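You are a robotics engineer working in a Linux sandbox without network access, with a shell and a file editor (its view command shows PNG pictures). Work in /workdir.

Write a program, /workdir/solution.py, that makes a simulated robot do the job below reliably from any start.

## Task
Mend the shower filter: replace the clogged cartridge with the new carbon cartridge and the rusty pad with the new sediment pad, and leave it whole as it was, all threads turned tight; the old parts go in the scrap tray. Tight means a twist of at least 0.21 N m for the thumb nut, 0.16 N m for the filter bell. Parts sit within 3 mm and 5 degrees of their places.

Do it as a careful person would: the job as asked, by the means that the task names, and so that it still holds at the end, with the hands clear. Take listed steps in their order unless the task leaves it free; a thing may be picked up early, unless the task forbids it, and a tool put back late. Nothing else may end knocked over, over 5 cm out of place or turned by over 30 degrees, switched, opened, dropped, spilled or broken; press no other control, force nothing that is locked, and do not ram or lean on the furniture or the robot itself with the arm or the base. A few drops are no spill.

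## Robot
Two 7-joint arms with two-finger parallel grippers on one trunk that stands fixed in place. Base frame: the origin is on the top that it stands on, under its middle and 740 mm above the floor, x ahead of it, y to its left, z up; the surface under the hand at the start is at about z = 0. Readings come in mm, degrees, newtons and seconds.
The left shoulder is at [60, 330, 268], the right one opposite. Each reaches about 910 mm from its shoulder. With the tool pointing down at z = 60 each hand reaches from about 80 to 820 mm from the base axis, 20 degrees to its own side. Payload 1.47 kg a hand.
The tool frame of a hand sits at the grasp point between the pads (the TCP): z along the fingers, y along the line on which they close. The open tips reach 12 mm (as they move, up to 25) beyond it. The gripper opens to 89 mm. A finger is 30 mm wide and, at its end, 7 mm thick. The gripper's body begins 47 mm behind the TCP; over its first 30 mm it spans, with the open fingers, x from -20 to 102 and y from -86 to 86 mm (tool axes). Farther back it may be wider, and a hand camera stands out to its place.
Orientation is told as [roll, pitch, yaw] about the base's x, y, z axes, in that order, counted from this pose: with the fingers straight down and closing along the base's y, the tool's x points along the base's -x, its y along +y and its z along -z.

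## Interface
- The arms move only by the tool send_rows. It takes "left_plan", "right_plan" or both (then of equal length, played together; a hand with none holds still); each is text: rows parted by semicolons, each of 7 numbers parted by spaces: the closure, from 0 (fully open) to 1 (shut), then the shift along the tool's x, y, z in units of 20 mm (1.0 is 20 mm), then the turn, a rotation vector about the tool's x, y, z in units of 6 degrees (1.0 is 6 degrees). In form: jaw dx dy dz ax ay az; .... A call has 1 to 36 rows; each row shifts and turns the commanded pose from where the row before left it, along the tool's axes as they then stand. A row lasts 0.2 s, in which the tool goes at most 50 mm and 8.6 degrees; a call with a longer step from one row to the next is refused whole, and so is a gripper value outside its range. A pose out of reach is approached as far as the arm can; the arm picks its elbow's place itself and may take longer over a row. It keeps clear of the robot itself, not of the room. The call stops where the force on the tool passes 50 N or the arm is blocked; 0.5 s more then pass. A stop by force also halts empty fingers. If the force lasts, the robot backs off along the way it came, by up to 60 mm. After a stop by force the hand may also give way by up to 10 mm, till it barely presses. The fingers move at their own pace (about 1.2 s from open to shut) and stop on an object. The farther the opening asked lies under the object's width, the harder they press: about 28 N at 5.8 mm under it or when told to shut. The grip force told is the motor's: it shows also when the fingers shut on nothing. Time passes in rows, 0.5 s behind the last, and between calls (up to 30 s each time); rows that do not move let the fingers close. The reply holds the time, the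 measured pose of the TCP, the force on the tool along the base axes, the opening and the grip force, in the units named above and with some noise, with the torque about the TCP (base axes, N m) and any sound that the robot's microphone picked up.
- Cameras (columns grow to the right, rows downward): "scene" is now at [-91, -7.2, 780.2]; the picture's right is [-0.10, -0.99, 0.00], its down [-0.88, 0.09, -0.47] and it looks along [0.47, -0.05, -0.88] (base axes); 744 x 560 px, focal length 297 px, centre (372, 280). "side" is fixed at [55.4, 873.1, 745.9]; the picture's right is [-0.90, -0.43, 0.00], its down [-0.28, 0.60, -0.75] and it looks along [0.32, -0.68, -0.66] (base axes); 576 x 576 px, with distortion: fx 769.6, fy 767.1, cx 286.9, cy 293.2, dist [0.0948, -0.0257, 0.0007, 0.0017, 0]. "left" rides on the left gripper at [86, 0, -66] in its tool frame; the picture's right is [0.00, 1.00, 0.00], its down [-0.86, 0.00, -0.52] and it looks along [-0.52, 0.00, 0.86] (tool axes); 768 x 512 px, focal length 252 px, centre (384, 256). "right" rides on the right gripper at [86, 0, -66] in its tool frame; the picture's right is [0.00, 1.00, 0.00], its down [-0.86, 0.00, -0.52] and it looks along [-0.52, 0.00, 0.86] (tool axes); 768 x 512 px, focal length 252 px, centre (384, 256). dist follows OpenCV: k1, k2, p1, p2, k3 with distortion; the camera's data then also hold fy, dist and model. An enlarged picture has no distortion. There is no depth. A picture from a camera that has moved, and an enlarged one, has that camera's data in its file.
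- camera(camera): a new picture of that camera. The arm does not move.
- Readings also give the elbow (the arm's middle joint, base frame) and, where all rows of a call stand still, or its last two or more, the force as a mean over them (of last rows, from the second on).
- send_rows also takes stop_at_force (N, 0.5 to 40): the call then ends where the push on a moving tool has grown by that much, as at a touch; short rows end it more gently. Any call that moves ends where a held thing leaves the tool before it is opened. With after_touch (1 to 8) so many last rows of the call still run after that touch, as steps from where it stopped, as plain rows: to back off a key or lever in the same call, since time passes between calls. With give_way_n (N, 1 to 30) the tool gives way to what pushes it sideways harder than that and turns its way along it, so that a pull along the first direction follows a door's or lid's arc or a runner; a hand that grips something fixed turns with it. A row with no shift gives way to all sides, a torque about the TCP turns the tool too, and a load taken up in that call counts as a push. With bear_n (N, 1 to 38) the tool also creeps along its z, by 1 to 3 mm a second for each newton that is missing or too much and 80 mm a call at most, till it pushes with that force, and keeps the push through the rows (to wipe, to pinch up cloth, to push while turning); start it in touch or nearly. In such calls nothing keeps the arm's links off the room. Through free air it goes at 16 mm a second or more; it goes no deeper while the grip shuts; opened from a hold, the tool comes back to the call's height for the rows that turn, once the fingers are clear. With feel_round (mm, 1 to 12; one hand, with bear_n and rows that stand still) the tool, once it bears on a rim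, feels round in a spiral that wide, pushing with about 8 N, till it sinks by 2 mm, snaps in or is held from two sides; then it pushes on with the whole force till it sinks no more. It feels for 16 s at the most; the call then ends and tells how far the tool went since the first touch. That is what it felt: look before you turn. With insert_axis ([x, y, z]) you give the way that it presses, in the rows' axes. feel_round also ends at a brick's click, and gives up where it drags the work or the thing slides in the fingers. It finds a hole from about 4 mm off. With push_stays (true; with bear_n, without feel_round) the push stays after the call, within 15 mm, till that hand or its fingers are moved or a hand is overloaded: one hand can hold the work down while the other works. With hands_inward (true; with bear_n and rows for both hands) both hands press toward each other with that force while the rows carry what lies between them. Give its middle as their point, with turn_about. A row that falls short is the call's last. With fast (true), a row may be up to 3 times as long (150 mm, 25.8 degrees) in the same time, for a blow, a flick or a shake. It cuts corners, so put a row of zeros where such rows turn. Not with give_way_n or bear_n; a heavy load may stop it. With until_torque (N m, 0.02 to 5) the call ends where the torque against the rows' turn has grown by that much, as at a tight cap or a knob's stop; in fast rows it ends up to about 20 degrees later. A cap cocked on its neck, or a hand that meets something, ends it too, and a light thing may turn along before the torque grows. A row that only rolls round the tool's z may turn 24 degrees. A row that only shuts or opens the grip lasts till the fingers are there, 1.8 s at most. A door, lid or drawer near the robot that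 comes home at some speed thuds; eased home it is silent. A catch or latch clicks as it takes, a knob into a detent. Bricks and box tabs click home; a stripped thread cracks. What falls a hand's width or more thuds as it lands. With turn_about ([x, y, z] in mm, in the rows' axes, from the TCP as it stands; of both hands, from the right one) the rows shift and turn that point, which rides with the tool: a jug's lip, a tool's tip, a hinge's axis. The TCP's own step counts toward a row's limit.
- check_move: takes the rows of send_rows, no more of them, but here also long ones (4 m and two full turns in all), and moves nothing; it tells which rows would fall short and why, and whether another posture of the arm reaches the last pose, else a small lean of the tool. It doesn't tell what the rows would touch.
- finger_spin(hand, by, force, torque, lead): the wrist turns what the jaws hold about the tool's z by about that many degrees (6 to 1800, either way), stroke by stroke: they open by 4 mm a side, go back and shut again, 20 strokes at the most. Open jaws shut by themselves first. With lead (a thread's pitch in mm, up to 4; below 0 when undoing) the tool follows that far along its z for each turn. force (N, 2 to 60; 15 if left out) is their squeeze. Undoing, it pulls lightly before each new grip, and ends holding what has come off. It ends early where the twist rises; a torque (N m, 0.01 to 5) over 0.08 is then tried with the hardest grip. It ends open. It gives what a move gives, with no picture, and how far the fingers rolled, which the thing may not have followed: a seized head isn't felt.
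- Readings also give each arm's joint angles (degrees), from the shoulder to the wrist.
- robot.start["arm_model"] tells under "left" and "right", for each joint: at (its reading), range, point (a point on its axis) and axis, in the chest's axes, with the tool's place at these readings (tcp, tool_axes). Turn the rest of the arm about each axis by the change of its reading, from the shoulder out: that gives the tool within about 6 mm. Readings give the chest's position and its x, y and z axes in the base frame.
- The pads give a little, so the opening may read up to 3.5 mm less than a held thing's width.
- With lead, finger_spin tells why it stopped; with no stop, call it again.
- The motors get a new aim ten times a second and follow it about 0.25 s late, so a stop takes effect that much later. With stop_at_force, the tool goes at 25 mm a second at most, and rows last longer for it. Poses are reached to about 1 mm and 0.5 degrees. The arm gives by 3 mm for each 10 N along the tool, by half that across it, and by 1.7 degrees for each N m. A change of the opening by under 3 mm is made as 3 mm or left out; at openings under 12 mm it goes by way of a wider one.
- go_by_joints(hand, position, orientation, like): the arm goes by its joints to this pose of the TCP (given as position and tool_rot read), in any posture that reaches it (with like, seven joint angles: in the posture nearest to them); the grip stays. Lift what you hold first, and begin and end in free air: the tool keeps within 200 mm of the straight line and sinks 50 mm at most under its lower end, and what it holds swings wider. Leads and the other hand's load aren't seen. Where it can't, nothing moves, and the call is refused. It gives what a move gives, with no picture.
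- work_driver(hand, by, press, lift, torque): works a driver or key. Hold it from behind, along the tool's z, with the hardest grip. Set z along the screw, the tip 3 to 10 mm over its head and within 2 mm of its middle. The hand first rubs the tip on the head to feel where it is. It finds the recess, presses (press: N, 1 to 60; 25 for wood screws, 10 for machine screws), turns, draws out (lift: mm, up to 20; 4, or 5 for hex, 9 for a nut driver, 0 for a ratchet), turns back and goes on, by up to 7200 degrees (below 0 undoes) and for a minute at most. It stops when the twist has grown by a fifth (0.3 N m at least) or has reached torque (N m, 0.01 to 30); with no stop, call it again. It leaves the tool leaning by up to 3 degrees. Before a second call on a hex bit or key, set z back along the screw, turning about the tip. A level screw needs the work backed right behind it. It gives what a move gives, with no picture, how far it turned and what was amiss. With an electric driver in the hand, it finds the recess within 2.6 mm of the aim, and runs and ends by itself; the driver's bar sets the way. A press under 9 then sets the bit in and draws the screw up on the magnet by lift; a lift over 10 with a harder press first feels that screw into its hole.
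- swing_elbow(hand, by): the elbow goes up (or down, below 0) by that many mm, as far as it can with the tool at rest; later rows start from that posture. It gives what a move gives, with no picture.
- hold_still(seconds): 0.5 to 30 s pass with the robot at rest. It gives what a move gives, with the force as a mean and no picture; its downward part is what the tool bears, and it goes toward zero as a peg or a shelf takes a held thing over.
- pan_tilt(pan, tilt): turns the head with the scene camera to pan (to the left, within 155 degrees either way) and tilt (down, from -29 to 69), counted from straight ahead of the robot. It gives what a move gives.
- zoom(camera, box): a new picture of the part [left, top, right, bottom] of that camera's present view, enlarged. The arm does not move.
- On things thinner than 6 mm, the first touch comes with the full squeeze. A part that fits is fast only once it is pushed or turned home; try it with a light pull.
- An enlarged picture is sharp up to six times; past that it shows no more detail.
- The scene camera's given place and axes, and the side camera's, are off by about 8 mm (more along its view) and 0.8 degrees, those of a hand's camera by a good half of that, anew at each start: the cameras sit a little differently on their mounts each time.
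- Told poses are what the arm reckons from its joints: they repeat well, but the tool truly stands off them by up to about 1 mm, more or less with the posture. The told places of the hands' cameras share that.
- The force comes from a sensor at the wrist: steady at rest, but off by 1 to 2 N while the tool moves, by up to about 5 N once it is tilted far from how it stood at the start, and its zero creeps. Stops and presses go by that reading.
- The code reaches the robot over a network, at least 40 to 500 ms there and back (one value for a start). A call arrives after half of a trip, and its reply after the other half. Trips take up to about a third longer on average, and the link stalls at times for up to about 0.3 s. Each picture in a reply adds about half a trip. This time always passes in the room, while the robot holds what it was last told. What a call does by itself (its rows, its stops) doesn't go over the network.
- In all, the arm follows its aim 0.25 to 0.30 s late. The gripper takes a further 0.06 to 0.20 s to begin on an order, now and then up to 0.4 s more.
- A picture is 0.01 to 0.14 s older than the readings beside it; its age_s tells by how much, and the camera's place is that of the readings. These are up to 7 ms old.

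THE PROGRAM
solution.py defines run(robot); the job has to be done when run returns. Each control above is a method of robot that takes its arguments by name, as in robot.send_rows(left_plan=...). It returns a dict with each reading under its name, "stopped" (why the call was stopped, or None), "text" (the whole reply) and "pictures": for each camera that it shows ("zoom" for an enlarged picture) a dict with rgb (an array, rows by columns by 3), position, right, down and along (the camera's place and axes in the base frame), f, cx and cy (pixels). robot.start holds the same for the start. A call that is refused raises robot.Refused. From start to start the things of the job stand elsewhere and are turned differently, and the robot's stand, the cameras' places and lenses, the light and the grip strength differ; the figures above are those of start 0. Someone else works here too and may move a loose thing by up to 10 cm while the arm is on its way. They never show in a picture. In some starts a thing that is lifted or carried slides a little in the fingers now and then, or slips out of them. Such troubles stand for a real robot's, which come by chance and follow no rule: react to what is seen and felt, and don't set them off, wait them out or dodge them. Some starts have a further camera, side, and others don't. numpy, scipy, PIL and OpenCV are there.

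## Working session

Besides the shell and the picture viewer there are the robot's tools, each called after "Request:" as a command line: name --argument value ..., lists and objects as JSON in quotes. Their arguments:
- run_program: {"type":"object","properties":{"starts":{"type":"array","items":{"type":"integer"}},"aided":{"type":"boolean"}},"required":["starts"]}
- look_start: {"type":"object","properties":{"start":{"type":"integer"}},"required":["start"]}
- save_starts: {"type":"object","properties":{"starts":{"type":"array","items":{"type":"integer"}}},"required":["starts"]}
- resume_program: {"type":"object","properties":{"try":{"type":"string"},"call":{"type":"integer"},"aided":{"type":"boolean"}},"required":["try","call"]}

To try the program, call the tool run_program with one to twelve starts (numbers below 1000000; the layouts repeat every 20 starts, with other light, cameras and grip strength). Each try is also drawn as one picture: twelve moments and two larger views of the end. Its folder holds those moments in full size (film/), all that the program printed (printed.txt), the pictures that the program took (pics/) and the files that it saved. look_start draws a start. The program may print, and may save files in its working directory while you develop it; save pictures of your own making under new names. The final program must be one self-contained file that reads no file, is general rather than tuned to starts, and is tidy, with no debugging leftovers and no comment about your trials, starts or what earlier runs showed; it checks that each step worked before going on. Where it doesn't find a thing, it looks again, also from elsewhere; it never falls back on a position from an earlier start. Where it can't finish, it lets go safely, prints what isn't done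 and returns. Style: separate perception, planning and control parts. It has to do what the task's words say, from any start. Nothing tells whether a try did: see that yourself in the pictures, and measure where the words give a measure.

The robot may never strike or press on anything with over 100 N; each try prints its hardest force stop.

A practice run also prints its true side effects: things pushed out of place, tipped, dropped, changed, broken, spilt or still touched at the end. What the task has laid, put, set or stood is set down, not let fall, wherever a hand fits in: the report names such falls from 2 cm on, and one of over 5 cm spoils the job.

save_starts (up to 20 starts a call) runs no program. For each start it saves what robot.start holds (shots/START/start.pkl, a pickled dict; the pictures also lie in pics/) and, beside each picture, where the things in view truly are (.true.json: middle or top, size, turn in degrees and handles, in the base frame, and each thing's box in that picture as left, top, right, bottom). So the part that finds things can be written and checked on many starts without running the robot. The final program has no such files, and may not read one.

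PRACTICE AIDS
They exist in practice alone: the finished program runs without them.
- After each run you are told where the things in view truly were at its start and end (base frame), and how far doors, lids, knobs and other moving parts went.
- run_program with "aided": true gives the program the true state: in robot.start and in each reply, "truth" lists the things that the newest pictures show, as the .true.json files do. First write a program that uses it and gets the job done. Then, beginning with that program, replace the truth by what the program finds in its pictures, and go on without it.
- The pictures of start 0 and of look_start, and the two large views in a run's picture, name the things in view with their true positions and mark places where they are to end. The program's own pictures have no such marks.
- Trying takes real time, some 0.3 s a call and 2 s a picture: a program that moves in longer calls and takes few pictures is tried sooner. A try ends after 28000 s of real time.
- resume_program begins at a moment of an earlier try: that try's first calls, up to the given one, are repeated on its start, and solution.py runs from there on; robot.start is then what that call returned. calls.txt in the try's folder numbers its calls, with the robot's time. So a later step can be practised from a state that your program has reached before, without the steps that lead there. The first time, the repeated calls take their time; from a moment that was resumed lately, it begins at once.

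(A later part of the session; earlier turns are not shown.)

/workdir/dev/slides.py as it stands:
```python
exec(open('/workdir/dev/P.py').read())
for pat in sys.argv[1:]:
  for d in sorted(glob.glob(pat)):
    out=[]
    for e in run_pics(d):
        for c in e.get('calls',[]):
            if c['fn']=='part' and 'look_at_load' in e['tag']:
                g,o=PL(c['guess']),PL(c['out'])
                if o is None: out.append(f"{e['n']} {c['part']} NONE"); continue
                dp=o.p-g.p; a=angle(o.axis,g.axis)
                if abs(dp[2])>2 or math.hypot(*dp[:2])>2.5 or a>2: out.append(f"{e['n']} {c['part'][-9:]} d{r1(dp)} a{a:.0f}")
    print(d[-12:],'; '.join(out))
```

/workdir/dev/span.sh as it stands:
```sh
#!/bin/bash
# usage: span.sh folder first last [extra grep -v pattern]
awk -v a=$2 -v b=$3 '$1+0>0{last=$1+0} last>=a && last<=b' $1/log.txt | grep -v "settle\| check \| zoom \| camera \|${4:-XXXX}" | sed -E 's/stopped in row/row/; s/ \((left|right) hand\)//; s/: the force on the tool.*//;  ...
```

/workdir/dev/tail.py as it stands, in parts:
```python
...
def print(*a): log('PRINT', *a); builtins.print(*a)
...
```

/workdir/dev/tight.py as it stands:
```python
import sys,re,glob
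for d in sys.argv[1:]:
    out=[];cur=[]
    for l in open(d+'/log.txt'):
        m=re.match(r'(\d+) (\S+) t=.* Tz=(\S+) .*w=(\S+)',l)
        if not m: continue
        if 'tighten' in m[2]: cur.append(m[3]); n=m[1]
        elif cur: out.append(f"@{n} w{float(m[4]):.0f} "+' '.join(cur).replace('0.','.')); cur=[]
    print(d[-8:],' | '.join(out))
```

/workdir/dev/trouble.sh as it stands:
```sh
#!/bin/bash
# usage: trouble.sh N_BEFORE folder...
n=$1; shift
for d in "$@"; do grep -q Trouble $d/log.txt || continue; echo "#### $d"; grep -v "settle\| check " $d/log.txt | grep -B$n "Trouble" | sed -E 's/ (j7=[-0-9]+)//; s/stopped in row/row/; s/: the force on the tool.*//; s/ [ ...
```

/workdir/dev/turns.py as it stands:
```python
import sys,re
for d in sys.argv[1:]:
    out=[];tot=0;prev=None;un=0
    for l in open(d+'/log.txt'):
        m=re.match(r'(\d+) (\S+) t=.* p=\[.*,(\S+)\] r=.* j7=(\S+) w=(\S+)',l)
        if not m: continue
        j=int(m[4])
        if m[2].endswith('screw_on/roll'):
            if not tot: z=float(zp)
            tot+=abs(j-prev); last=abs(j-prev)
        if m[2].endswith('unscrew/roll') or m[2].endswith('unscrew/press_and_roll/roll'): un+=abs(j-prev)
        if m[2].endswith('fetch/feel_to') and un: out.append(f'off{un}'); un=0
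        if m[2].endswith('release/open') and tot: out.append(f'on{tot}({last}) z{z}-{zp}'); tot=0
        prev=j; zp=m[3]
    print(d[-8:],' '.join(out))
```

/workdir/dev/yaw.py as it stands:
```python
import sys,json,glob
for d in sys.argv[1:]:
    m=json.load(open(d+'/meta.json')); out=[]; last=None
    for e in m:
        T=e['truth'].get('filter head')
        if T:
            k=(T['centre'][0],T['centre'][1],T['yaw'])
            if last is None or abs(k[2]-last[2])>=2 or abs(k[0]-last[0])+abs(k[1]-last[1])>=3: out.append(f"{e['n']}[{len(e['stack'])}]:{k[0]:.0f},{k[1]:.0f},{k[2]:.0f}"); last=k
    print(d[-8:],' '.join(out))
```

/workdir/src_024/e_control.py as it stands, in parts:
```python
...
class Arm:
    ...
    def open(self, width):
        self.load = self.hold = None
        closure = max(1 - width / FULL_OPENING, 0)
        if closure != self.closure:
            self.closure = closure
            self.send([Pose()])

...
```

Request:
run_program --starts '[122,126,129,134,135,136,137,138,139,140,141,147]' --aided true

```text
start 122: the program ran to its end; ended at 948 s after 568 calls; force stops 0; side effects: none; picture: runs/024_start122/film.png
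truly, at the start (base frame, mm): filter head middle [171.0, -7.0, 64.0], turned -84.0 degrees; new carbon cartridge middle [188.0, 243.0, 26.0], turned -21.0 degrees; mineral ring middle [171.0, -7.0, 96.0], turned -84.0 degrees; new sediment pad middle [283.0, 197.0, 14.0], turned 128.0 degrees; thumb nut middle [171.0, -7.0, 123.0], turned -84.0 degrees; filter bell middle [171.0, -7.0, 102.0], turned -84.0 degrees; clogged cartridge middle [171.0, -7.0, 67.0], turned -84.0 degrees; rusty pad middle [171.0, -7.0, 110.0], turned -84.0 degrees; scrap top [232.0, -168.0, 4.0], turned -90.0 degrees; shower filter leaflet middle [455.0, 247.0, 133.0], turned -90.0 degrees; yellow t-shirt middle [420.0, -96.0, 28.0], its own corners (two of the hem, then the upper outer ends) [[357.0, -78.0, 2.0], [386.0, -165.0, 2.0], [416.0, -192.0, 1.0], [376.0, -14.0, 1.0]], the middle of its top edge [520.0, -117.0, 2.0], 20% lying open; spares board middle [245.0, 209.0, 4.0], turned -94.0 degrees; scrap tray middle [232.0, -168.0, 15.0], turned -90.0 degrees; folded blue t-shirt middle [417.0, -425.0, 31.0], turned -89.0 degrees; folded blue t-shirt middle [427.0, -420.0, 10.0], turned -91.0 degrees
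truly, at the end (base frame, mm): filter head middle [171.0, -8.0, 64.0], turned -91.0 degrees; new carbon cartridge middle [171.0, -8.0, 67.0], turned -73.0 degrees; mineral ring middle [172.0, -8.0, 96.0], turned -92.0 degrees; new sediment pad middle [172.0, -7.0, 110.0], turned 75.0 degrees; thumb nut middle [171.0, -8.0, 123.0], turned 99.0 degrees; filter bell middle [171.0, -8.0, 102.0], turned -41.0 degrees; clogged cartridge middle [232.0, -134.0, 25.0], turned -77.0 degrees; rusty pad middle [231.0, -203.0, 10.0], turned -86.0 degrees; scrap top [232.0, -168.0, 4.0], turned -90.0 degrees; scrap tray middle [232.0, -168.0, 15.0], turned -90.0 degrees; yellow t-shirt middle [420.0, -96.0, 28.0], its own corners (two of the hem, then the upper outer ends) [[357.0, -78.0, 2.0], [386.0, -165.0, 2.0], [416.0, -192.0, 1.0], [376.0, -14.0, 1.0]], the middle of its top edge [520.0, -117.0, 2.0], 20% lying open; spares board middle [245.0, 209.0, 4.0], turned -94.0 degrees
The filter is mended and the old parts are in the scrap tray.

start 126: the program ran to its end; ended at 899 s after 554 calls; force stops 0; side effects: none; picture: runs/024_start126/film.png
truly, at the start (base frame, mm): filter head middle [227.0, 20.0, 64.0], turned -76.0 degrees; new carbon cartridge middle [285.0, 270.0, 29.0], turned -166.0 degrees; mineral ring middle [227.0, 20.0, 96.0], turned -76.0 degrees; new sediment pad middle [315.0, 184.0, 14.0], turned 147.0 degrees; thumb nut middle [227.0, 20.0, 123.0], turned -76.0 degrees; filter bell middle [227.0, 20.0, 102.0], turned -76.0 degrees; clogged cartridge middle [227.0, 20.0, 67.0], turned -76.0 degrees; rusty pad middle [227.0, 20.0, 110.0], turned -76.0 degrees; scrap top [280.0, -193.0, 4.0], turned -74.0 degrees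; scrap tray middle [280.0, -193.0, 15.0], turned -74.0 degrees; yellow t-shirt middle [470.0, -96.0, 28.0], its own corners (two of the hem, then the upper outer ends) [[407.0, -78.0, 2.0], [436.0, -165.0, 2.0], [466.0, -192.0, 1.0], [426.0, -14.0, 1.0]], the middle of its top edge [570.0, -117.0, 2.0], 20% lying open; shower filter leaflet middle [484.0, 327.0, 133.0], turned -94.0 degrees; spares board middle [295.0, 192.0, 4.0], turned -86.0 degrees; folded blue t-shirt middle [467.0, -425.0, 31.0], turned -89.0 degrees; folded blue t-shirt middle [477.0, -421.0, 10.0], turned -91.0 degrees
truly, at the end (base frame, mm): filter head middle [230.0, 21.0, 64.0], turned -85.0 degrees; new carbon cartridge middle [230.0, 21.0, 67.0], turned 146.0 degrees; mineral ring middle [230.0, 21.0, 96.0], turned -86.0 degrees; new sediment pad middle [230.0, 20.0, 110.0], turned 110.0 degrees; thumb nut middle [230.0, 21.0, 123.0], turned 144.0 degrees; filter bell middle [230.0, 21.0, 102.0], turned -46.0 degrees; clogged cartridge middle [272.0, -160.0, 25.0], turned -97.0 degrees; rusty pad middle [291.0, -228.0, 10.0], turned -78.0 degrees; scrap top [280.0, -193.0, 4.0], turned -74.0 degrees; scrap tray middle [280.0, -193.0, 15.0], turned -74.0 degrees; spares board middle [295.0, 192.0, 4.0], turned -86.0 degrees
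The filter is mended and the old parts are in the scrap tray.

start 129: the program ran to its end; ended at 938 s after 615 calls; force stops 0; side effects: none; picture: runs/024_start129/film.png
truly, at the start (base frame, mm): filter head middle [230.0, 128.0, 64.0], turned -101.0 degrees; new carbon cartridge middle [256.0, 328.0, 29.0], turned 29.0 degrees; mineral ring middle [230.0, 128.0, 96.0], turned -101.0 degrees; new sediment pad middle [334.0, 214.0, 13.0], turned 102.0 degrees; thumb nut middle [230.0, 128.0, 123.0], turned -101.0 degrees; filter bell middle [230.0, 128.0, 102.0], turned -101.0 degrees; clogged cartridge middle [230.0, 128.0, 67.0], turned -101.0 degrees; rusty pad middle [230.0, 128.0, 110.0], turned -101.0 degrees; scrap top [288.0, -79.0, 4.0], turned -102.0 degrees; shower filter leaflet middle [497.0, 330.0, 133.0], turned -88.0 degrees; yellow t-shirt middle [470.0, 4.0, 28.0], its own corners (two of the hem, then the upper outer ends) [[407.0, 22.0, 2.0], [436.0, -65.0, 2.0], [466.0, -92.0, 1.0], [426.0, 86.0, 1.0]], the middle of its top edge [570.0, -17.0, 2.0], 20% lying open; iron heat dial middle [820.0, -25.0, 218.0], turned to 0.0 degrees (shut 0.0, open 270.0); scrap tray middle [288.0, -79.0, 15.0], turned -102.0 degrees; iron middle [820.0, -40.0, 215.0], turned 90.0 degrees; spares board middle [290.0, 295.0, 4.0], turned -90.0 degrees
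truly, at the end (base frame, mm): filter head middle [234.0, 129.0, 64.0], turned -118.0 degrees; new carbon cartridge middle [234.0, 129.0, 67.0], turned -28.0 degrees; mineral ring middle [234.0, 129.0, 96.0], turned -104.0 degrees; new sediment pad middle [234.0, 129.0, 110.0], turned 70.0 degrees; thumb nut middle [234.0, 129.0, 123.0], turned 0.0 degrees; filter bell middle [234.0, 129.0, 102.0], turned 135.0 degrees; clogged cartridge middle [296.0, -46.0, 25.0], turned -138.0 degrees; rusty pad middle [282.0, -113.0, 10.0], turned -161.0 degrees; scrap top [288.0, -79.0, 4.0], turned -102.0 degrees; scrap tray middle [288.0, -79.0, 15.0], turned -102.0 degrees; yellow t-shirt middle [470.0, 4.0, 28.0], its own corners (two of the hem, then the upper outer ends) [[407.0, 22.0, 2.0], [436.0, -65.0, 2.0], [466.0, -92.0, 1.0], [426.0, 86.0, 1.0]], the middle of its top edge [570.0, -17.0, 2.0], 20% lying open
truly, parts that move: iron heat dial turns from 0 (shut) to 270 (open) degrees: 0 at the start, 0 to 0 on the way, 0 at the end
Trouble: the hand is held back on its way up.
The filter is mended and the old parts are in the scrap tray.

start 134: the program ran to its end; ended at 856 s after 568 calls; force stops 0; side effects: none; picture: runs/024_start134/film.png
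truly, at the start (base frame, mm): filter head middle [238.0, 82.0, 64.0], turned -83.0 degrees; new carbon cartridge middle [323.0, 370.0, 26.0], turned 175.0 degrees; mineral ring middle [238.0, 82.0, 96.0], turned -83.0 degrees; new sediment pad middle [313.0, 259.0, 14.0], turned 68.0 degrees; thumb nut middle [238.0, 82.0, 123.0], turned -83.0 degrees; filter bell middle [238.0, 82.0, 102.0], turned -83.0 degrees; clogged cartridge middle [238.0, 82.0, 67.0], turned -83.0 degrees; rusty pad middle [238.0, 82.0, 110.0], turned -83.0 degrees; scrap top [300.0, -95.0, 4.0], turned -92.0 degrees; yellow t-shirt middle [470.0, 4.0, 28.0], its own corners (two of the hem, then the upper outer ends) [[407.0, 22.0, 2.0], [436.0, -65.0, 2.0], [466.0, -92.0, 1.0], [426.0, 86.0, 1.0]], the middle of its top edge [570.0, -17.0, 2.0], 20% lying open; scrap tray middle [300.0, -95.0, 15.0], turned -92.0 degrees; spares board middle [285.0, 275.0, 4.0], turned -99.0 degrees; shower filter leaflet middle [508.0, 432.0, 133.0], turned -89.0 degrees; folded blue t-shirt middle [467.0, -325.0, 31.0], turned -89.0 degrees; folded blue t-shirt middle [477.0, -320.0, 10.0], turned -91.0 degrees; iron heat dial middle [820.0, -25.0, 218.0], turned to 0.0 degrees (shut 0.0, open 270.0)
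truly, at the end (base frame, mm): filter head middle [235.0, 84.0, 64.0], turned -91.0 degrees; new carbon cartridge middle [235.0, 84.0, 67.0], turned 109.0 degrees; mineral ring middle [235.0, 85.0, 96.0], turned -93.0 degrees; new sediment pad middle [235.0, 84.0, 110.0], turned 20.0 degrees; thumb nut middle [235.0, 84.0, 123.0], turned -146.0 degrees; filter bell middle [235.0, 84.0, 102.0], turned -74.0 degrees; clogged cartridge middle [301.0, -61.0, 25.0], turned -104.0 degrees; rusty pad middle [299.0, -131.0, 10.0], turned -141.0 degrees; scrap top [300.0, -95.0, 4.0], turned -92.0 degrees; scrap tray middle [300.0, -95.0, 15.0], turned -92.0 degrees; yellow t-shirt middle [470.0, 4.0, 28.0], its own corners (two of the hem, then the upper outer ends) [[407.0, 22.0, 2.0], [436.0, -65.0, 2.0], [466.0, -92.0, 1.0], [426.0, 86.0, 1.0]], the middle of its top edge [570.0, -17.0, 2.0], 20% lying open
truly, parts that move: iron heat dial turns from 0 (shut) to 270 (open) degrees: 0 at the start, 0 to 0 on the way, 0 at the end
The filter is mended and the old parts are in the scrap tray.

start 135: the program ran to its end; ended at 1073 s after 583 calls; force stops 0; side effects: none; picture: runs/024_start135/film.png
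truly, at the start (base frame, mm): filter head middle [178.0, -25.0, 64.0], turned -101.0 degrees; new carbon cartridge middle [263.0, 129.0, 29.0], turned -102.0 degrees; mineral ring middle [178.0, -25.0, 96.0], turned -101.0 degrees; new sediment pad middle [347.0, 93.0, 12.0], turned 82.0 degrees; thumb nut middle [178.0, -25.0, 123.0], turned -101.0 degrees; filter bell middle [178.0, -25.0, 102.0], turned -101.0 degrees; clogged cartridge middle [178.0, -25.0, 67.0], turned -101.0 degrees; rusty pad middle [178.0, -25.0, 110.0], turned -101.0 degrees; scrap top [284.0, -193.0, 4.0], turned -85.0 degrees; shower filter leaflet middle [497.0, 274.0, 133.0], turned -87.0 degrees; spares board middle [292.0, 158.0, 4.0], turned -88.0 degrees; yellow t-shirt middle [470.0, -146.0, 28.0], its own corners (two of the hem, then the upper outer ends) [[407.0, -128.0, 2.0], [436.0, -215.0, 2.0], [466.0, -242.0, 1.0], [426.0, -64.0, 1.0]], the middle of its top edge [570.0, -167.0, 2.0], 20% lying open; scrap tray middle [284.0, -193.0, 15.0], turned -85.0 degrees; folded blue t-shirt middle [467.0, -475.0, 31.0], turned -89.0 degrees; folded blue t-shirt middle [477.0, -470.0, 10.0], turned -91.0 degrees
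truly, at the end (base frame, mm): filter head middle [178.0, -24.0, 64.0], turned -84.0 degrees; new carbon cartridge middle [177.0, -24.0, 67.0], turned -134.0 degrees; mineral ring middle [177.0, -24.0, 96.0], turned -89.0 degrees; new sediment pad middle [177.0, -24.0, 110.0], turned -128.0 degrees; thumb nut middle [178.0, -24.0, 123.0], turned 68.0 degrees; filter bell middle [178.0, -24.0, 102.0], turned -107.0 degrees; clogged cartridge middle [280.0, -159.0, 25.0], turned -73.0 degrees; rusty pad middle [288.0, -229.0, 10.0], turned -118.0 degrees; scrap top [284.0, -193.0, 4.0], turned -85.0 degrees; spares board middle [292.0, 158.0, 4.0], turned -88.0 degrees; scrap tray middle [284.0, -193.0, 15.0], turned -85.0 degrees
Trouble: the new sediment pad left the fingers.
The filter is mended and the old parts are in the scrap tray.

start 136: the program ran to its end; ended at 871 s after 571 calls; force stops 0; side effects: none; picture: runs/024_start136/film.png
truly, at the start (base frame, mm): filter head middle [228.0, 85.0, 64.0], turned -68.0 degrees; new carbon cartridge middle [228.0, 335.0, 26.0], turned -51.0 degrees; mineral ring middle [228.0, 85.0, 96.0], turned -68.0 degrees; new sediment pad middle [270.0, 219.0, 14.0], turned -143.0 degrees; thumb nut middle [228.0, 85.0, 123.0], turned -68.0 degrees; filter bell middle [228.0, 85.0, 102.0], turned -68.0 degrees; clogged cartridge middle [228.0, 85.0, 67.0], turned -68.0 degrees; rusty pad middle [228.0, 85.0, 110.0], turned -68.0 degrees; scrap top [280.0, -88.0, 4.0], turned -91.0 degrees; yellow t-shirt middle [470.0, 4.0, 28.0], its own corners (two of the hem, then the upper outer ends) [[407.0, 22.0, 2.0], [436.0, -65.0, 2.0], [466.0, -92.0, 1.0], [426.0, 86.0, 1.0]], the middle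 of its top edge [570.0, -17.0, 2.0], 20% lying open; shower filter leaflet middle [489.0, 404.0, 133.0], turned -96.0 degrees; scrap tray middle [280.0, -88.0, 15.0], turned -91.0 degrees; spares board middle [281.0, 294.0, 4.0], turned -101.0 degrees; folded blue t-shirt middle [467.0, -325.0, 31.0], turned -89.0 degrees; folded blue t-shirt middle [477.0, -320.0, 10.0], turned -91.0 degrees; iron heat dial middle [820.0, -25.0, 218.0], turned to 0.0 degrees (shut 0.0, open 270.0)
truly, at the end (base frame, mm): filter head middle [226.0, 88.0, 64.0], turned -79.0 degrees; new carbon cartridge middle [226.0, 88.0, 67.0], turned -123.0 degrees; mineral ring middle [226.0, 88.0, 96.0], turned -80.0 degrees; new sediment pad middle [226.0, 88.0, 110.0], turned -175.0 degrees; thumb nut middle [226.0, 88.0, 123.0], turned -159.0 degrees; filter bell middle [226.0, 88.0, 102.0], turned -41.0 degrees; clogged cartridge middle [282.0, -54.0, 25.0], turned -85.0 degrees; rusty pad middle [280.0, -122.0, 10.0], turned -126.0 degrees; scrap top [280.0, -88.0, 4.0], turned -91.0 degrees; scrap tray middle [280.0, -88.0, 15.0], turned -91.0 degrees; yellow t-shirt middle [470.0, 4.0, 28.0], its own corners (two of the hem, then the upper outer ends) [[407.0, 22.0, 2.0], [436.0, -65.0, 2.0], [466.0, -92.0, 1.0], [426.0, 86.0, 1.0]], the middle of its top edge [570.0, -17.0, 2.0], 20% lying open
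truly, parts that move: iron heat dial turns from 0 (shut) to 270 (open) degrees: 0 at the start, 0 to 0 on the way, 0 at the end; pink mailer front wall turns from 90 (shut) to 0 (open) degrees: 0 at the start, 0 to 0 on the way, 0 at the end; pink mailer left outer wall turns from 90 (shut) to 0 (open) degrees: -0 at the start, -0 to -0 on the way, -0 at the end
The filter is mended and the old parts are in the scrap tray.

start 137: the program ran to its end; ended at 989 s after 661 calls; force stops 0; side effects: none; picture: runs/024_start137/film.png
truly, at the start (base frame, mm): filter head middle [178.0, 7.0, 64.0], turned -116.0 degrees; new carbon cartridge middle [181.0, 260.0, 26.0], turned 81.0 degrees; mineral ring middle [178.0, 7.0, 96.0], turned -116.0 degrees; new sediment pad middle [207.0, 130.0, 14.0], turned 27.0 degrees; thumb nut middle [178.0, 7.0, 123.0], turned -116.0 degrees; filter bell middle [178.0, 7.0, 102.0], turned -116.0 degrees; clogged cartridge middle [178.0, 7.0, 67.0], turned -116.0 degrees; rusty pad middle [178.0, 7.0, 110.0], turned -116.0 degrees; scrap top [241.0, -181.0, 4.0], turned -95.0 degrees; yellow t-shirt middle [420.0, -96.0, 28.0], its own corners (two of the hem, then the upper outer ends) [[357.0, -78.0, 2.0], [386.0, -165.0, 2.0], [416.0, -192.0, 1.0], [376.0, -14.0, 1.0]], the middle of its top edge [520.0, -117.0, 2.0], 20% lying open; scrap tray middle [241.0, -181.0, 15.0], turned -95.0 degrees; shower filter leaflet middle [450.0, 308.0, 133.0], turned -88.0 degrees; folded blue t-shirt middle [417.0, -425.0, 31.0], turned -89.0 degrees; folded blue t-shirt middle [427.0, -421.0, 10.0], turned -91.0 degrees; spares board middle [240.0, 195.0, 4.0], turned -90.0 degrees; iron heat dial middle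 [770.0, -125.0, 218.0], turned to 0.0 degrees (shut 0.0, open 270.0)
truly, at the end (base frame, mm): filter head middle [181.0, 7.0, 64.0], turned -109.0 degrees; new carbon cartridge middle [181.0, 8.0, 67.0], turned 36.0 degrees; mineral ring middle [181.0, 8.0, 96.0], turned -108.0 degrees; new sediment pad middle [180.0, 7.0, 110.0], turned 6.0 degrees; thumb nut middle [181.0, 7.0, 123.0], turned 64.0 degrees; filter bell middle [181.0, 7.0, 102.0], turned -103.0 degrees; clogged cartridge middle [246.0, -147.0, 25.0], turned -126.0 degrees; rusty pad middle [239.0, -215.0, 10.0], turned -149.0 degrees; scrap top [241.0, -181.0, 4.0], turned -95.0 degrees; scrap tray middle [241.0, -181.0, 15.0], turned -95.0 degrees; yellow t-shirt middle [420.0, -96.0, 28.0], its own corners (two of the hem, then the upper outer ends) [[357.0, -78.0, 2.0], [386.0, -165.0, 2.0], [416.0, -192.0, 1.0], [376.0, -14.0, 1.0]], the middle of its top edge [520.0, -117.0, 2.0], 20% lying open; spares board middle [240.0, 195.0, 4.0], turned -90.0 degrees
truly, parts that move: iron heat dial turns from 0 (shut) to 270 (open) degrees: 0 at the start, 0 to 0 on the way, 0 at the end
Trouble: the left arm cannot reach the thumb nut.
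The filter is mended and the old parts are in the scrap tray.

start 138: the program ran to its end; ended at 1007 s after 671 calls; force stops 0; side effects: none; picture: runs/024_start138/film.png
truly, at the start (base frame, mm): filter head middle [276.0, 101.0, 64.0], turned -90.0 degrees; new carbon cartridge middle [290.0, 373.0, 29.0], turned 66.0 degrees; mineral ring middle [276.0, 101.0, 96.0], turned -90.0 degrees; new sediment pad middle [255.0, 292.0, 14.0], turned -42.0 degrees; thumb nut middle [276.0, 101.0, 123.0], turned -90.0 degrees; filter bell middle [276.0, 101.0, 102.0], turned -90.0 degrees; clogged cartridge middle [276.0, 101.0, 67.0], turned -90.0 degrees; rusty pad middle [276.0, 101.0, 110.0], turned -90.0 degrees; scrap top [282.0, -87.0, 4.0], turned -107.0 degrees; shower filter leaflet middle [486.0, 448.0, 133.0], turned -91.0 degrees; yellow t-shirt middle [470.0, 4.0, 28.0], its own corners (two of the hem, then the upper outer ends) [[407.0, 22.0, 2.0], [436.0, -65.0, 2.0], [466.0, -92.0, 1.0], [426.0, 86.0, 1.0]], the middle of its top edge [570.0, -17.0, 2.0], 20% lying open; spares board middle [286.0, 306.0, 4.0], turned -119.0 degrees; iron heat dial middle [820.0, -25.0, 218.0], turned to 0.0 degrees (shut 0.0, open 270.0); scrap tray middle [282.0, -87.0, 15.0], turned -107.0 degrees; iron middle [820.0, -40.0, 215.0], turned 90.0 degrees; folded blue t-shirt middle [467.0, -325.0, 31.0], turned -89.0 degrees
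truly, at the end (base frame, mm): filter head middle [274.0, 104.0, 64.0], turned -103.0 degrees; new carbon cartridge middle [274.0, 104.0, 67.0], turned -5.0 degrees; mineral ring middle [275.0, 104.0, 96.0], turned -82.0 degrees; new sediment pad middle [275.0, 104.0, 110.0], turned -93.0 degrees; thumb nut middle [274.0, 104.0, 123.0], turned 120.0 degrees; filter bell middle [274.0, 104.0, 102.0], turned -88.0 degrees; clogged cartridge middle [292.0, -56.0, 25.0], turned -136.0 degrees; rusty pad middle [272.0, -120.0, 10.0], turned -172.0 degrees; scrap top [282.0, -87.0, 4.0], turned -107.0 degrees; scrap tray middle [282.0, -87.0, 15.0], turned -107.0 degrees; yellow t-shirt middle [470.0, 4.0, 28.0], its own corners (two of the hem, then the upper outer ends) [[407.0, 22.0, 2.0], [436.0, -65.0, 2.0], [466.0, -92.0, 1.0], [426.0, 86.0, 1.0]], the middle of its top edge [570.0, -17.0, 2.0], 20% lying open
truly, parts that move: iron heat dial turns from 0 (shut) to 270 (open) degrees: 0 at the start, 0 to 0 on the way, 0 at the end
Trouble: the filter bell is not where it was expected.
The filter is mended and the old parts are in the scrap tray.

start 139: the program ran to its end; ended at 950 s after 582 calls; force stops 0; side effects: none; picture: runs/024_start139/film.png
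truly, at the start (base frame, mm): filter head middle [173.0, 15.0, 64.0], turned -129.0 degrees; new carbon cartridge middle [192.0, 276.0, 29.0], turned 10.0 degrees; mineral ring middle [173.0, 15.0, 96.0], turned -129.0 degrees; new sediment pad middle [173.0, 158.0, 14.0], turned -17.0 degrees; thumb nut middle [173.0, 15.0, 123.0], turned -129.0 degrees; filter bell middle [173.0, 15.0, 102.0], turned -129.0 degrees; clogged cartridge middle [173.0, 15.0, 67.0], turned -129.0 degrees; rusty pad middle [173.0, 15.0, 110.0], turned -129.0 degrees; scrap top [186.0, -168.0, 4.0], turned -90.0 degrees; shower filter leaflet middle [392.0, 349.0, 133.0], turned -96.0 degrees; yellow t-shirt middle [370.0, -96.0, 28.0], its own corners (two of the hem, then the upper outer ends) [[307.0, -78.0, 2.0], [336.0, -165.0, 2.0], [366.0, -192.0, 1.0], [326.0, -14.0, 1.0]], the middle of its top edge [470.0, -117.0, 2.0], 20% lying open; spares board middle [194.0, 204.0, 4.0], turned -91.0 degrees; scrap tray middle [186.0, -168.0, 15.0], turned -90.0 degrees; folded blue t-shirt middle [367.0, -425.0, 31.0], turned -89.0 degrees; iron heat dial middle [720.0, -125.0, 218.0], turned to 0.0 degrees (shut 0.0, open 270.0); folded blue t-shirt middle [377.0, -420.0, 10.0], turned -91.0 degrees
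truly, at the end (base frame, mm): filter head middle [173.0, 15.0, 64.0], turned -121.0 degrees; new carbon cartridge middle [173.0, 15.0, 67.0], turned -34.0 degrees; mineral ring middle [174.0, 15.0, 96.0], turned -121.0 degrees; new sediment pad middle [174.0, 15.0, 110.0], turned -42.0 degrees; thumb nut middle [173.0, 15.0, 123.0], turned 116.0 degrees; filter bell middle [173.0, 15.0, 102.0], turned 143.0 degrees; clogged cartridge middle [184.0, -202.0, 25.0], turned -140.0 degrees; rusty pad middle [184.0, -131.0, 10.0], turned -126.0 degrees; scrap top [186.0, -168.0, 4.0], turned -90.0 degrees; yellow t-shirt middle [370.0, -96.0, 28.0], its own corners (two of the hem, then the upper outer ends) [[307.0, -78.0, 2.0], [336.0, -165.0, 2.0], [366.0, -192.0, 1.0], [326.0, -14.0, 1.0]], the middle of its top edge [470.0, -117.0, 2.0], 20% lying open; scrap tray middle [186.0, -168.0, 15.0], turned -90.0 degrees; spares board middle [194.0, 204.0, 4.0], turned -91.0 degrees
truly, parts that move: iron heat dial turns from 0 (shut) to 270 (open) degrees: 0 at the start, 0 to 0 on the way, 0 at the end
Trouble: the new sediment pad is not where it was expected.
The filter is mended and the old parts are in the scrap tray.

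start 140: the program ran to its end; ended at 1733 s after 1095 calls; force stops 0; side effects: none; picture: runs/024_start140/film.png
truly, at the start (base frame, mm): filter head middle [205.0, 23.0, 64.0], turned -45.0 degrees; new carbon cartridge middle [231.0, 246.0, 27.0], turned -54.0 degrees; mineral ring middle [205.0, 23.0, 96.0], turned -45.0 degrees; new sediment pad middle [322.0, 256.0, 14.0], turned 78.0 degrees; thumb nut middle [205.0, 23.0, 123.0], turned -45.0 degrees; filter bell middle [205.0, 23.0, 102.0], turned -45.0 degrees; clogged cartridge middle [205.0, 23.0, 67.0], turned -45.0 degrees; rusty pad middle [205.0, 23.0, 110.0], turned -45.0 degrees; scrap top [285.0, -145.0, 4.0], turned -90.0 degrees; scrap tray middle [285.0, -145.0, 15.0], turned -90.0 degrees; yellow t-shirt middle [470.0, -46.0, 28.0], its own corners (two of the hem, then the upper outer ends) [[407.0, -28.0, 2.0], [436.0, -115.0, 2.0], [466.0, -142.0, 1.0], [426.0, 36.0, 1.0]], the middle of its top edge [570.0, -67.0, 2.0], 20% lying open; spares board middle [294.0, 211.0, 4.0], turned -77.0 degrees; folded blue t-shirt middle [467.0, -375.0, 31.0], turned -89.0 degrees; shower filter leaflet middle [509.0, 392.0, 133.0], turned -93.0 degrees; folded blue t-shirt middle [477.0, -370.0, 10.0], turned -91.0 degrees
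truly, at the end (base frame, mm): filter head middle [203.0, 21.0, 64.0], turned -58.0 degrees; new carbon cartridge middle [203.0, 21.0, 67.0], turned -102.0 degrees; mineral ring middle [203.0, 22.0, 96.0], turned -1.0 degrees; new sediment pad middle [203.0, 21.0, 110.0], turned 104.0 degrees; thumb nut middle [203.0, 21.0, 123.0], turned -50.0 degrees; filter bell middle [203.0, 21.0, 102.0], turned 86.0 degrees; clogged cartridge middle [286.0, -111.0, 25.0], turned -65.0 degrees; rusty pad middle [284.0, -180.0, 10.0], turned -46.0 degrees; scrap top [285.0, -145.0, 4.0], turned -90.0 degrees; scrap tray middle [285.0, -145.0, 15.0], turned -90.0 degrees
truly, parts that move: pink mailer left outer wall turns from 90 (shut) to 0 (open) degrees: -0 at the start, -0 to -0 on the way, -0 at the end
Trouble: the arm fell short.
Trouble: the thumb nut did not end on the filter.
The filter is mended and the old parts are in the scrap tray.

start 141: the program ran to its end; ended at 861 s after 572 calls; force stops 0; side effects: none; picture: runs/024_start141/film.png
truly, at the start (base frame, mm): filter head middle [191.0, 174.0, 64.0], turned -110.0 degrees; new carbon cartridge middle [238.0, 472.0, 29.0], turned 54.0 degrees; mineral ring middle [191.0, 174.0, 96.0], turned -110.0 degrees; new sediment pad middle [259.0, 381.0, 14.0], turned 51.0 degrees; thumb nut middle [191.0, 174.0, 123.0], turned -110.0 degrees; filter bell middle [191.0, 174.0, 102.0], turned -110.0 degrees; clogged cartridge middle [191.0, 174.0, 67.0], turned -110.0 degrees; rusty pad middle [191.0, 174.0, 110.0], turned -110.0 degrees; scrap top [276.0, 1.0, 4.0], turned -92.0 degrees; shower filter leaflet middle [491.0, 556.0, 133.0], turned -93.0 degrees; yellow t-shirt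 middle [470.0, 104.0, 28.0], its own corners (two of the hem, then the upper outer ends) [[407.0, 122.0, 2.0], [436.0, 35.0, 2.0], [466.0, 8.0, 1.0], [426.0, 186.0, 1.0]], the middle of its top edge [570.0, 83.0, 2.0], 20% lying open; spares board middle [269.0, 406.0, 4.0], turned -86.0 degrees; iron heat dial middle [820.0, 75.0, 218.0], turned to 0.0 degrees (shut 0.0, open 270.0); scrap tray middle [276.0, 1.0, 15.0], turned -92.0 degrees; folded blue t-shirt middle [467.0, -225.0, 31.0], turned -89.0 degrees; iron middle [820.0, 60.0, 215.0], turned 90.0 degrees
truly, at the end (base frame, mm): filter head middle [193.0, 170.0, 64.0], turned -118.0 degrees; new carbon cartridge middle [194.0, 170.0, 67.0], turned -42.0 degrees; mineral ring middle [193.0, 170.0, 96.0], turned -122.0 degrees; new sediment pad middle [194.0, 170.0, 110.0], turned -25.0 degrees; thumb nut middle [193.0, 170.0, 123.0], turned -100.0 degrees; filter bell middle [193.0, 170.0, 102.0], turned 167.0 degrees; clogged cartridge middle [277.0, 35.0, 25.0], turned -125.0 degrees; rusty pad middle [275.0, -33.0, 10.0], turned -166.0 degrees; scrap top [276.0, 1.0, 4.0], turned -92.0 degrees; scrap tray middle [276.0, 1.0, 15.0], turned -92.0 degrees
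truly, parts that move: iron heat dial turns from 0 (shut) to 270 (open) degrees: 0 at the start, 0 to 0 on the way, 0 at the end
The filter is mended and the old parts are in the scrap tray.

start 147: the program ran to its end; ended at 1191 s after 744 calls; force stops 0; side effects: none; picture: runs/024_start147/film.png
truly, at the start (base frame, mm): filter head middle [107.0, -114.0, 64.0], turned -107.0 degrees; new carbon cartridge middle [136.0, 194.0, 26.0], turned 69.0 degrees; mineral ring middle [107.0, -114.0, 96.0], turned -107.0 degrees; new sediment pad middle [154.0, 110.0, 14.0], turned -123.0 degrees; thumb nut middle [107.0, -114.0, 123.0], turned -107.0 degrees; filter bell middle [107.0, -114.0, 102.0], turned -107.0 degrees; clogged cartridge middle [107.0, -114.0, 67.0], turned -107.0 degrees; rusty pad middle [107.0, -114.0, 110.0], turned -107.0 degrees; scrap top [187.0, -307.0, 4.0], turned -95.0 degrees; yellow t-shirt middle [370.0, -196.0, 28.0], its own corners (two of the hem, then the upper outer ends) [[307.0, -178.0, 2.0], [336.0, -265.0, 2.0], [366.0, -292.0, 1.0], [326.0, -114.0, 1.0]], the middle of its top edge [470.0, -217.0, 2.0], 20% lying open; iron heat dial middle [720.0, -225.0, 218.0], turned to 0.0 degrees (shut 0.0, open 270.0); iron middle [720.0, -240.0, 215.0], turned 90.0 degrees; folded blue t-shirt middle [367.0, -525.0, 31.0], turned -89.0 degrees; folded blue t-shirt middle [377.0, -521.0, 10.0], turned -91.0 degrees; scrap tray middle [187.0, -307.0, 15.0], turned -95.0 degrees; shower filter leaflet middle [393.0, 263.0, 133.0], turned -82.0 degrees
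truly, at the end (base frame, mm): filter head middle [109.0, -112.0, 64.0], turned -106.0 degrees; new carbon cartridge middle [110.0, -112.0, 67.0], turned 45.0 degrees; mineral ring middle [110.0, -113.0, 96.0], turned -69.0 degrees; new sediment pad middle [109.0, -112.0, 110.0], turned 153.0 degrees; thumb nut middle [109.0, -112.0, 123.0], turned 165.0 degrees; filter bell middle [109.0, -112.0, 102.0], turned -117.0 degrees; clogged cartridge middle [206.0, -328.0, 25.0], turned -44.0 degrees; rusty pad middle [191.0, -264.0, 10.0], turned -84.0 degrees; scrap top [187.0, -307.0, 4.0], turned -95.0 degrees; spares board middle [197.0, 140.0, 4.0], turned -91.0 degrees; folded blue t-shirt middle [367.0, -525.0, 31.0], turned -89.0 degrees; shower filter leaflet middle [393.0, 263.0, 133.0], turned -82.0 degrees; yellow t-shirt middle [370.0, -196.0, 28.0], its own corners (two of the hem, then the upper outer ends) [[307.0, -178.0, 2.0], [336.0, -265.0, 2.0], [366.0, -292.0, 1.0], [326.0, -114.0, 1.0]], the middle of its top edge [470.0, -217.0, 2.0], 20% lying open
truly, parts that move: iron heat dial turns from 0 (shut) to 270 (open) degrees: 0 at the start, 0 to 0 on the way, 0 at the end
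Trouble: the hand was stopped on its way.
The filter is mended and the old parts are in the scrap tray.
```

```bash
cd /workdir && ls runs | tail -13 | tr '\n' ' '; echo; python dev/tight.py runs/024_start1*; echo; bash dev/trouble.sh 7 runs/024_start129 runs/024_start135 runs/024_start137 runs/024_start147 | cut -c1-160
```

```text
023_start118 024_start122 024_start126 024_start129 024_start134 024_start135 024_start136 024_start137 024_start138 024_start139 024_start140 024_start141 024_start147 

#### runs/024_start129
100 fetch/unscrew/pulls_free t=127.0 l p=[230.0,127.4,183.4] r=[0.1,0.1,-93.7] F=[-2.3,0.4,-0.9] Tz=0.02 w=33.6/28 STOP row 4 (left hand)
101 fetch/unscrew/open t=128.2 l p=[231.0,127.6,183.4] r=[0.1,0.1,-93.7] F=[0.0,0.0,0.0] Tz=0.0 w=50.8/0  
102 fetch/unscrew/roll_to/roll t=131.2 l p=[230.5,127.1,183.6] r=[0.1,-0.1,-4.2] F=[-0.1,-0.1,0.2] Tz=0.0 w=50.8/0  
103 fetch/unscrew/grip t=132.6 l p=[230.7,128.1,183.9] r=[0.3,0.0,-4.1] F=[0.2,4.4,1.8] Tz=-0.04 w=33.6/28  
104 fetch/unscrew/roll t=135.8 l p=[230.6,127.6,185.6] r=[-0.2,0.3,-94.1] F=[-0.3,0.2,-1.1] Tz=0.0 w=33.6/28  
105 fetch/unscrew/pulls_free t=137.4 l p=[231.0,127.5,190.9] r=[-0.2,0.2,-94.2] F=[1.0,-0.6,-2.4] Tz=0.01 w=33.6/0  
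106 fetch/rise/feel_to t=138.5 l p=[230.2,128.7,191.8] r=[-0.2,0.3,-94.2] F=[-2.1,4.1,0.4] Tz=0.0 w=33.2/28 STOP row 2 (left hand)
PRINT Trouble: the hand is held back on its way up.
#### runs/024_start135
350 fetch/travel/feel_to t=598.6 l p=[353.4,87.4,75.8] r=[6.9,12.5,30.7] F=[0.5,0.6,0.9] Tz=-0.01 w=66.6/0  
353 zoom fetch/look_at/measure/zoom
   PART new sediment pad ok sup 1.00 foot [345.5,92.9,5.9] freez 5.9 freetilt 14.2 tilt 14.2 col [-0.09,0.15,0.21] err [-0.0,-0.1,-0.3] Ttilt 14 Tyaw 82.0
355 fetch/feel_to t=605.6 l p=[352.7,92.6,30.5] r=[6.8,12.3,31.0] F=[0.5,0.5,0.8] Tz=-0.01 w=66.6/0  
357 fetch/grip t=608.7 l p=[351.6,92.6,30.8] r=[6.8,12.3,30.5] F=[0.4,0.4,1.1] Tz=-0.01 w=50.0/28  
358 fetch/rise/move t=610.5 l p=[352.1,93.3,186.4] r=[6.7,12.5,30.5] F=[0.3,0.3,0.7] Tz=-0.02 w=50.0/28  
360 deliver/carry/travel/move t=613.1 l p=[235.0,40.9,187.2] r=[4.5,1.4,70.6] F=[0.5,0.9,0.8] Tz=-0.02 w=38.8/0 STOP row 7 (left hand): the held thing left the 
PRINT Trouble: the new sediment pad left the fingers.
#### runs/024_start137
377 deliver/fit/lower/feel_to t=544.6 l p=[179.0,8.2,128.8] r=[-0.2,0.0,99.8] F=[-0.4,0.1,0.9] Tz=0.01 w=50.0/28 STOP row 7 (left hand)
378 deliver/release/open t=546.0 l p=[179.0,8.2,128.7] r=[-0.2,0.0,99.8] F=[-0.3,-0.2,-0.1] Tz=0.0 w=66.8/0  
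379 deliver/release/move t=547.0 l p=[178.6,9.0,174.4] r=[-0.1,0.1,99.8] F=[-0.7,-0.4,-0.1] Tz=0.0 w=66.8/0  
380 deliver/release t=548.0 l p=[178.6,8.9,174.0] r=[-0.2,0.0,99.8] F=[-0.4,-0.3,0.1] Tz=0.0 w=66.8/0  
381 zoom deliver/release/look_at/measure/zoom
   PART new sediment pad ok sup 1.00 foot [179.5,8.3,104.0] freez 104.1 freetilt 0.6 tilt 0.0 col [-0.11,0.15,0.13] err [0.5,-0.7,0.0] Ttilt 0 Tyaw 6.0
==== thumb nut -> on the filter (call 381)
PRINT Trouble: the left arm cannot reach the thumb nut.
#### runs/024_start147
   TRAY ok sup 0.60 p [187.1,-306.7,-0.0] yaw 83.8 err [0.1,0.3,-0.0] Ttilt 0 Tyaw -95.0
246 zoom deliver/carry/look_at_load/zoom
   PART rusty pad ok sup 0.88 foot [191.6,-264.0,153.9] freez 153.6 freetilt 0.7 tilt 0.4 col [0.5,-0.46,-0.94] err [0.6,-0.0,-1.1] Ttilt 0 Tyaw -84.0
247 deliver/set_down/lower/feel_to t=419.5 l p=[191.8,-264.1,34.4] r=[-0.1,0.3,94.8] F=[-0.6,0.2,-0.3] Tz=-0.01 w=48.0/23  
248 deliver/set_down/lower/feel_to t=422.0 l p=[191.3,-264.5,29.3] r=[-0.1,0.3,94.8] F=[-0.5,0.4,0.2] Tz=-0.01 w=48.0/22 STOP row 7 (left hand)
249 deliver/release/open t=423.6 l p=[191.5,-263.7,29.2] r=[-0.1,0.3,94.8] F=[-0.7,0.1,0.0] Tz=-0.01 w=67.2/0  
250 deliver/release/move t=424.5 l p=[191.5,-263.7,29.2] r=[-0.1,0.3,94.8] F=[-0.7,0.2,0.1] Tz=-0.01 w=67.2/0 STOP row 1 (left hand): the arm was blocked (arm n
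PRINT Trouble: the hand was stopped on its way.Traceback (most recent call last):
  File "/workdir/dev/tight.py", line 8, in <module>
    elif cur: out.append(f"@{n} w{float(m[4]):.0f} "+' '.join(cur).replace('0.','.')); cur=[]
                                  ~~~~~^^^^^^
ValueError: could not convert string to float: '45.8/0'
```

```bash
cd /workdir && grep -n "====\|PRINT" runs/024_start140/log.txt | cut -c1-100; bash dev/trouble.sh 4 runs/024_start138 runs/024_start139 | cut -c1-170
```

```text
54:==== filter bell -> aside (call 55)
106:==== thumb nut -> aside (call 109)
181:==== rusty pad -> in the scrap tray (call 186)
209:==== mineral ring -> aside (call 213)
237:==== clogged cartridge -> in the scrap tray (call 241)
270:==== new carbon cartridge -> on the filter (call 273)
301:==== mineral ring -> on the filter (call 303)
334:==== new sediment pad -> on the filter (call 335)
366:==== thumb nut -> on the filter (call 366)
422:PRINT Trouble: the arm fell short.
484:==== thumb nut -> on the filter (call 484)
864:PRINT Trouble: the thumb nut did not end on the filter.
885:==== thumb nut -> on the filter (call 885)
990:==== filter bell -> on the filter (call 991)
1096:PRINT The filter is mended and the old parts are in the scrap tray.
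#### runs/024_start138
487 fetch/travel/move t=727.6 l p=[260.6,-281.9,186.4] r=[0.1,0.1,95.8] F=[0.3,0.2,0.1] Tz=0.02 w=50.8/0  
491 zoom fetch/look_at/measure/zoom
   PART filter bell NONE sup 0.37 foot [251.3,-293.2,3.0] freez 3.0 freetilt 15.7 tilt 15.7 col [0.04,-0.04,-0.29] err [103.4,-85.4,33.1] Ttilt 91 Tyaw -105.0
   TOPPLED filter bell NONE sup 0.56 mid [250.2,-288.4,57.1] axis [-0.77,0.54,0.33] err [102.2,-98.4,24.1] Ttilt 91 Tyaw -105.0
PRINT Trouble: the filter bell is not where it was expected.
#### runs/024_start139
351 fetch/travel/feel_to t=525.8 l p=[172.3,159.7,79.4] r=[0.0,-0.1,134.8] F=[-0.6,0.1,1.1] Tz=0.0 w=66.8/0  
355 zoom fetch/look_at/measure/zoom
   PART new sediment pad NONE sup 0.16 foot [177.1,141.3,8.0] freez 8.0 freetilt 12.5 tilt 12.5 col [-0.03,-0.04,-0.17] err [-17.0,-75.1,-0.1] Ttilt 0 Tyaw -18.0
   TOPPLED new sediment pad NONE sup 0.78 mid [162.7,143.3,21.0] axis [-0.85,0.02,0.52] err [-30.3,-73.7,7.0] Ttilt 0 Tyaw -18.0
PRINT Trouble: the new sediment pad is not where it was expected.
```

```bash
cd /workdir && sed -i 's/w=(\\S+)/w=([0-9.]+)/' dev/tight.py dev/turns.py dev/slides.py dev/yaw.py; python dev/tight.py runs/024_start1* | cut -c1-200; python - <<'E'
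import json
m=json.load(open('runs/024_start138/meta.json')); last=None
for e in m:
    t=e['truth'].get('filter bell')
    if t and (t['centre'],t['tilt'])!=last: last=(t['centre'],t['tilt']); print(e['n'],e['tag'][-30:],last)
E
bash dev/span.sh runs/024_start138 478 492 | cut -c1-140
```

```text
start122 @487 w46 .13 .15 .07 -.03 .18 .39 .43 .49 .5 .63 | @553 w51 .16 .19 .23 .26 .3 .32
start126 @470 w46 -.11 .13 .21 .23 .23 .31 .41 .42 | @539 w51 .16 .2 .23 .26 .3 .32
start129 @535 w46 -.02 .32 .39 .45 .44 .57 | @602 w51 .17 .2 .23 .26 .3 .32
start134 @483 w46 .09 .1 .11 .19 .23 .21 .32 .39 .47 | @555 w50 .12 .17 .19 .21 .26 .28
start135 @497 w46 .09 .02 -.07 .17 .2 .26 .32 .32 | @569 w51 .12 .15 .18 .22 .25 .26
start136 @491 w46 .13 .14 .15 .21 .22 .32 .35 .34 .49 | @556 w50 .12 .19 .22 .25 .28 .3
start137 @575 w46 -.04 .15 .19 .23 .26 .29 .39 .45 | @648 w51 .14 .18 .2 .24 .27 .29
start138 @479 w46 .11 .06 .09 .12 .09 .09 .1 .11 .13 .18 .22 .22 .28 .29 .35 .29 .26 | @658 w50 .17 .19 .21 .26 .29 .31
start139 @503 w46 .1 .05 .18 .2 .28 .28 .41 .46 .54 | @569 w51 .16 .19 .23 .26 .29 .3
start140 @593 w46 .15 .08 .03 .02 .03 .03 .02 .03 .03 .05 .04 .05 .07 .05 .12 .09 .15 .19 | @604 w46 .23 .29 .33 .37 .44 | @776 w46 .19 .21 .2 .12 .1 .03 .16 .26 .28 .37 .23 .5 | @987 w46 .22 .22 .34 
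start141 @487 w46 .13 .17 .19 .27 .31 .36 .38 .5 | @559 w50 .14 .18 .22 .24 .28 .3
start147 @663 w46 .12 .14 .18 .23 .25 .27 .35 .47 | @729 w51 .13 .17 .19 .23 .26 .28
11 begin/survey/calibrate/look ([276.0, 101.0, 102.0], 0)
99 eliver/carry/look_at_load/zoom ([261.0, -282.0, 218.0], 0)
105 r/release/look_at/measure/zoom ([260.0, -281.0, 66.0], 0)
491 fetch/look_at/measure/zoom ([148.0, -190.0, 33.0], 91)
586 eliver/carry/look_at_load/zoom ([248.0, 428.0, 251.0], 1)
592 r/release/look_at/measure/zoom ([250.0, 428.0, 66.0], 0)
610 eliver/carry/look_at_goal/zoom ([232.0, 128.0, 218.0], 0)
662 r/release/look_at/measure/zoom ([274.0, 104.0, 102.0], 0)
478 ver/fit/screw_on/tighten/press_and_roll/roll l p=[274.8,103.9,146.8] r=[0.0,0.6,123.2] F=[0.4,-0.2,6.1] Tz=0.29 j7=5 w=30.0/28  
479 ver/fit/screw_on/tighten/press_and_roll/roll l p=[275.0,103.8,146.5] r=[0.1,0.3,120.1] F=[0.2,0.1,7.3] Tz=0.26 j7=2 w=30.0/28  
480 deliver/release/open l p=[274.9,103.8,146.4] r=[0.1,0.3,120.0] F=[0.6,0.3,0.1] Tz=0.02 j7=2 w=46.0/0  
481 deliver/release/move l p=[273.6,105.6,188.1] r=[-0.1,0.0,119.5] F=[0.8,0.2,0.5] Tz=0.02 j7=2 w=46.0/0  
482 deliver/release l p=[273.6,105.7,187.4] r=[0.0,-0.2,119.5] F=[1.0,0.0,0.2] Tz=0.02 j7=2 w=46.0/0  
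   PART thumb nut ok sup 0.98 foot [274.8,103.8,116.0] err [-0.2,-0.2,-0.0] Ttilt 0 Tyaw 124.0
==== filter bell -> on the filter (call 483)
486 open l p=[273.6,105.7,187.3] r=[0.0,-0.2,119.5] F=[1.1,0.3,0.5] Tz=0.02 j7=2 w=50.8/0  
487 travel/move l p=[260.6,-281.9,186.4] r=[0.1,0.1,95.8] F=[0.3,0.2,0.1] Tz=0.02 j7=-19 w=50.8/0  
   PART filter bell NONE sup 0.37 foot [251.3,-293.2,3.0] err [103.4,-85.4,33.1] Ttilt 91 Tyaw -105.0
   TOPPLED filter bell NONE sup 0.56 mid [250.2,-288.4,57.1] axis [-0.77,0.54,0.33] err [102.2,-98.4,24.1] Ttilt 91 Tyaw -105.0
PRINT Trouble: the filter bell is not where it was expected.
492 recover/survey/open l p=[259.6,-280.9,185.2] r=[0.1,0.2,95.3] F=[0.4,0.8,0.3] Tz=0.02 j7=-21 w=88.8/0  
```

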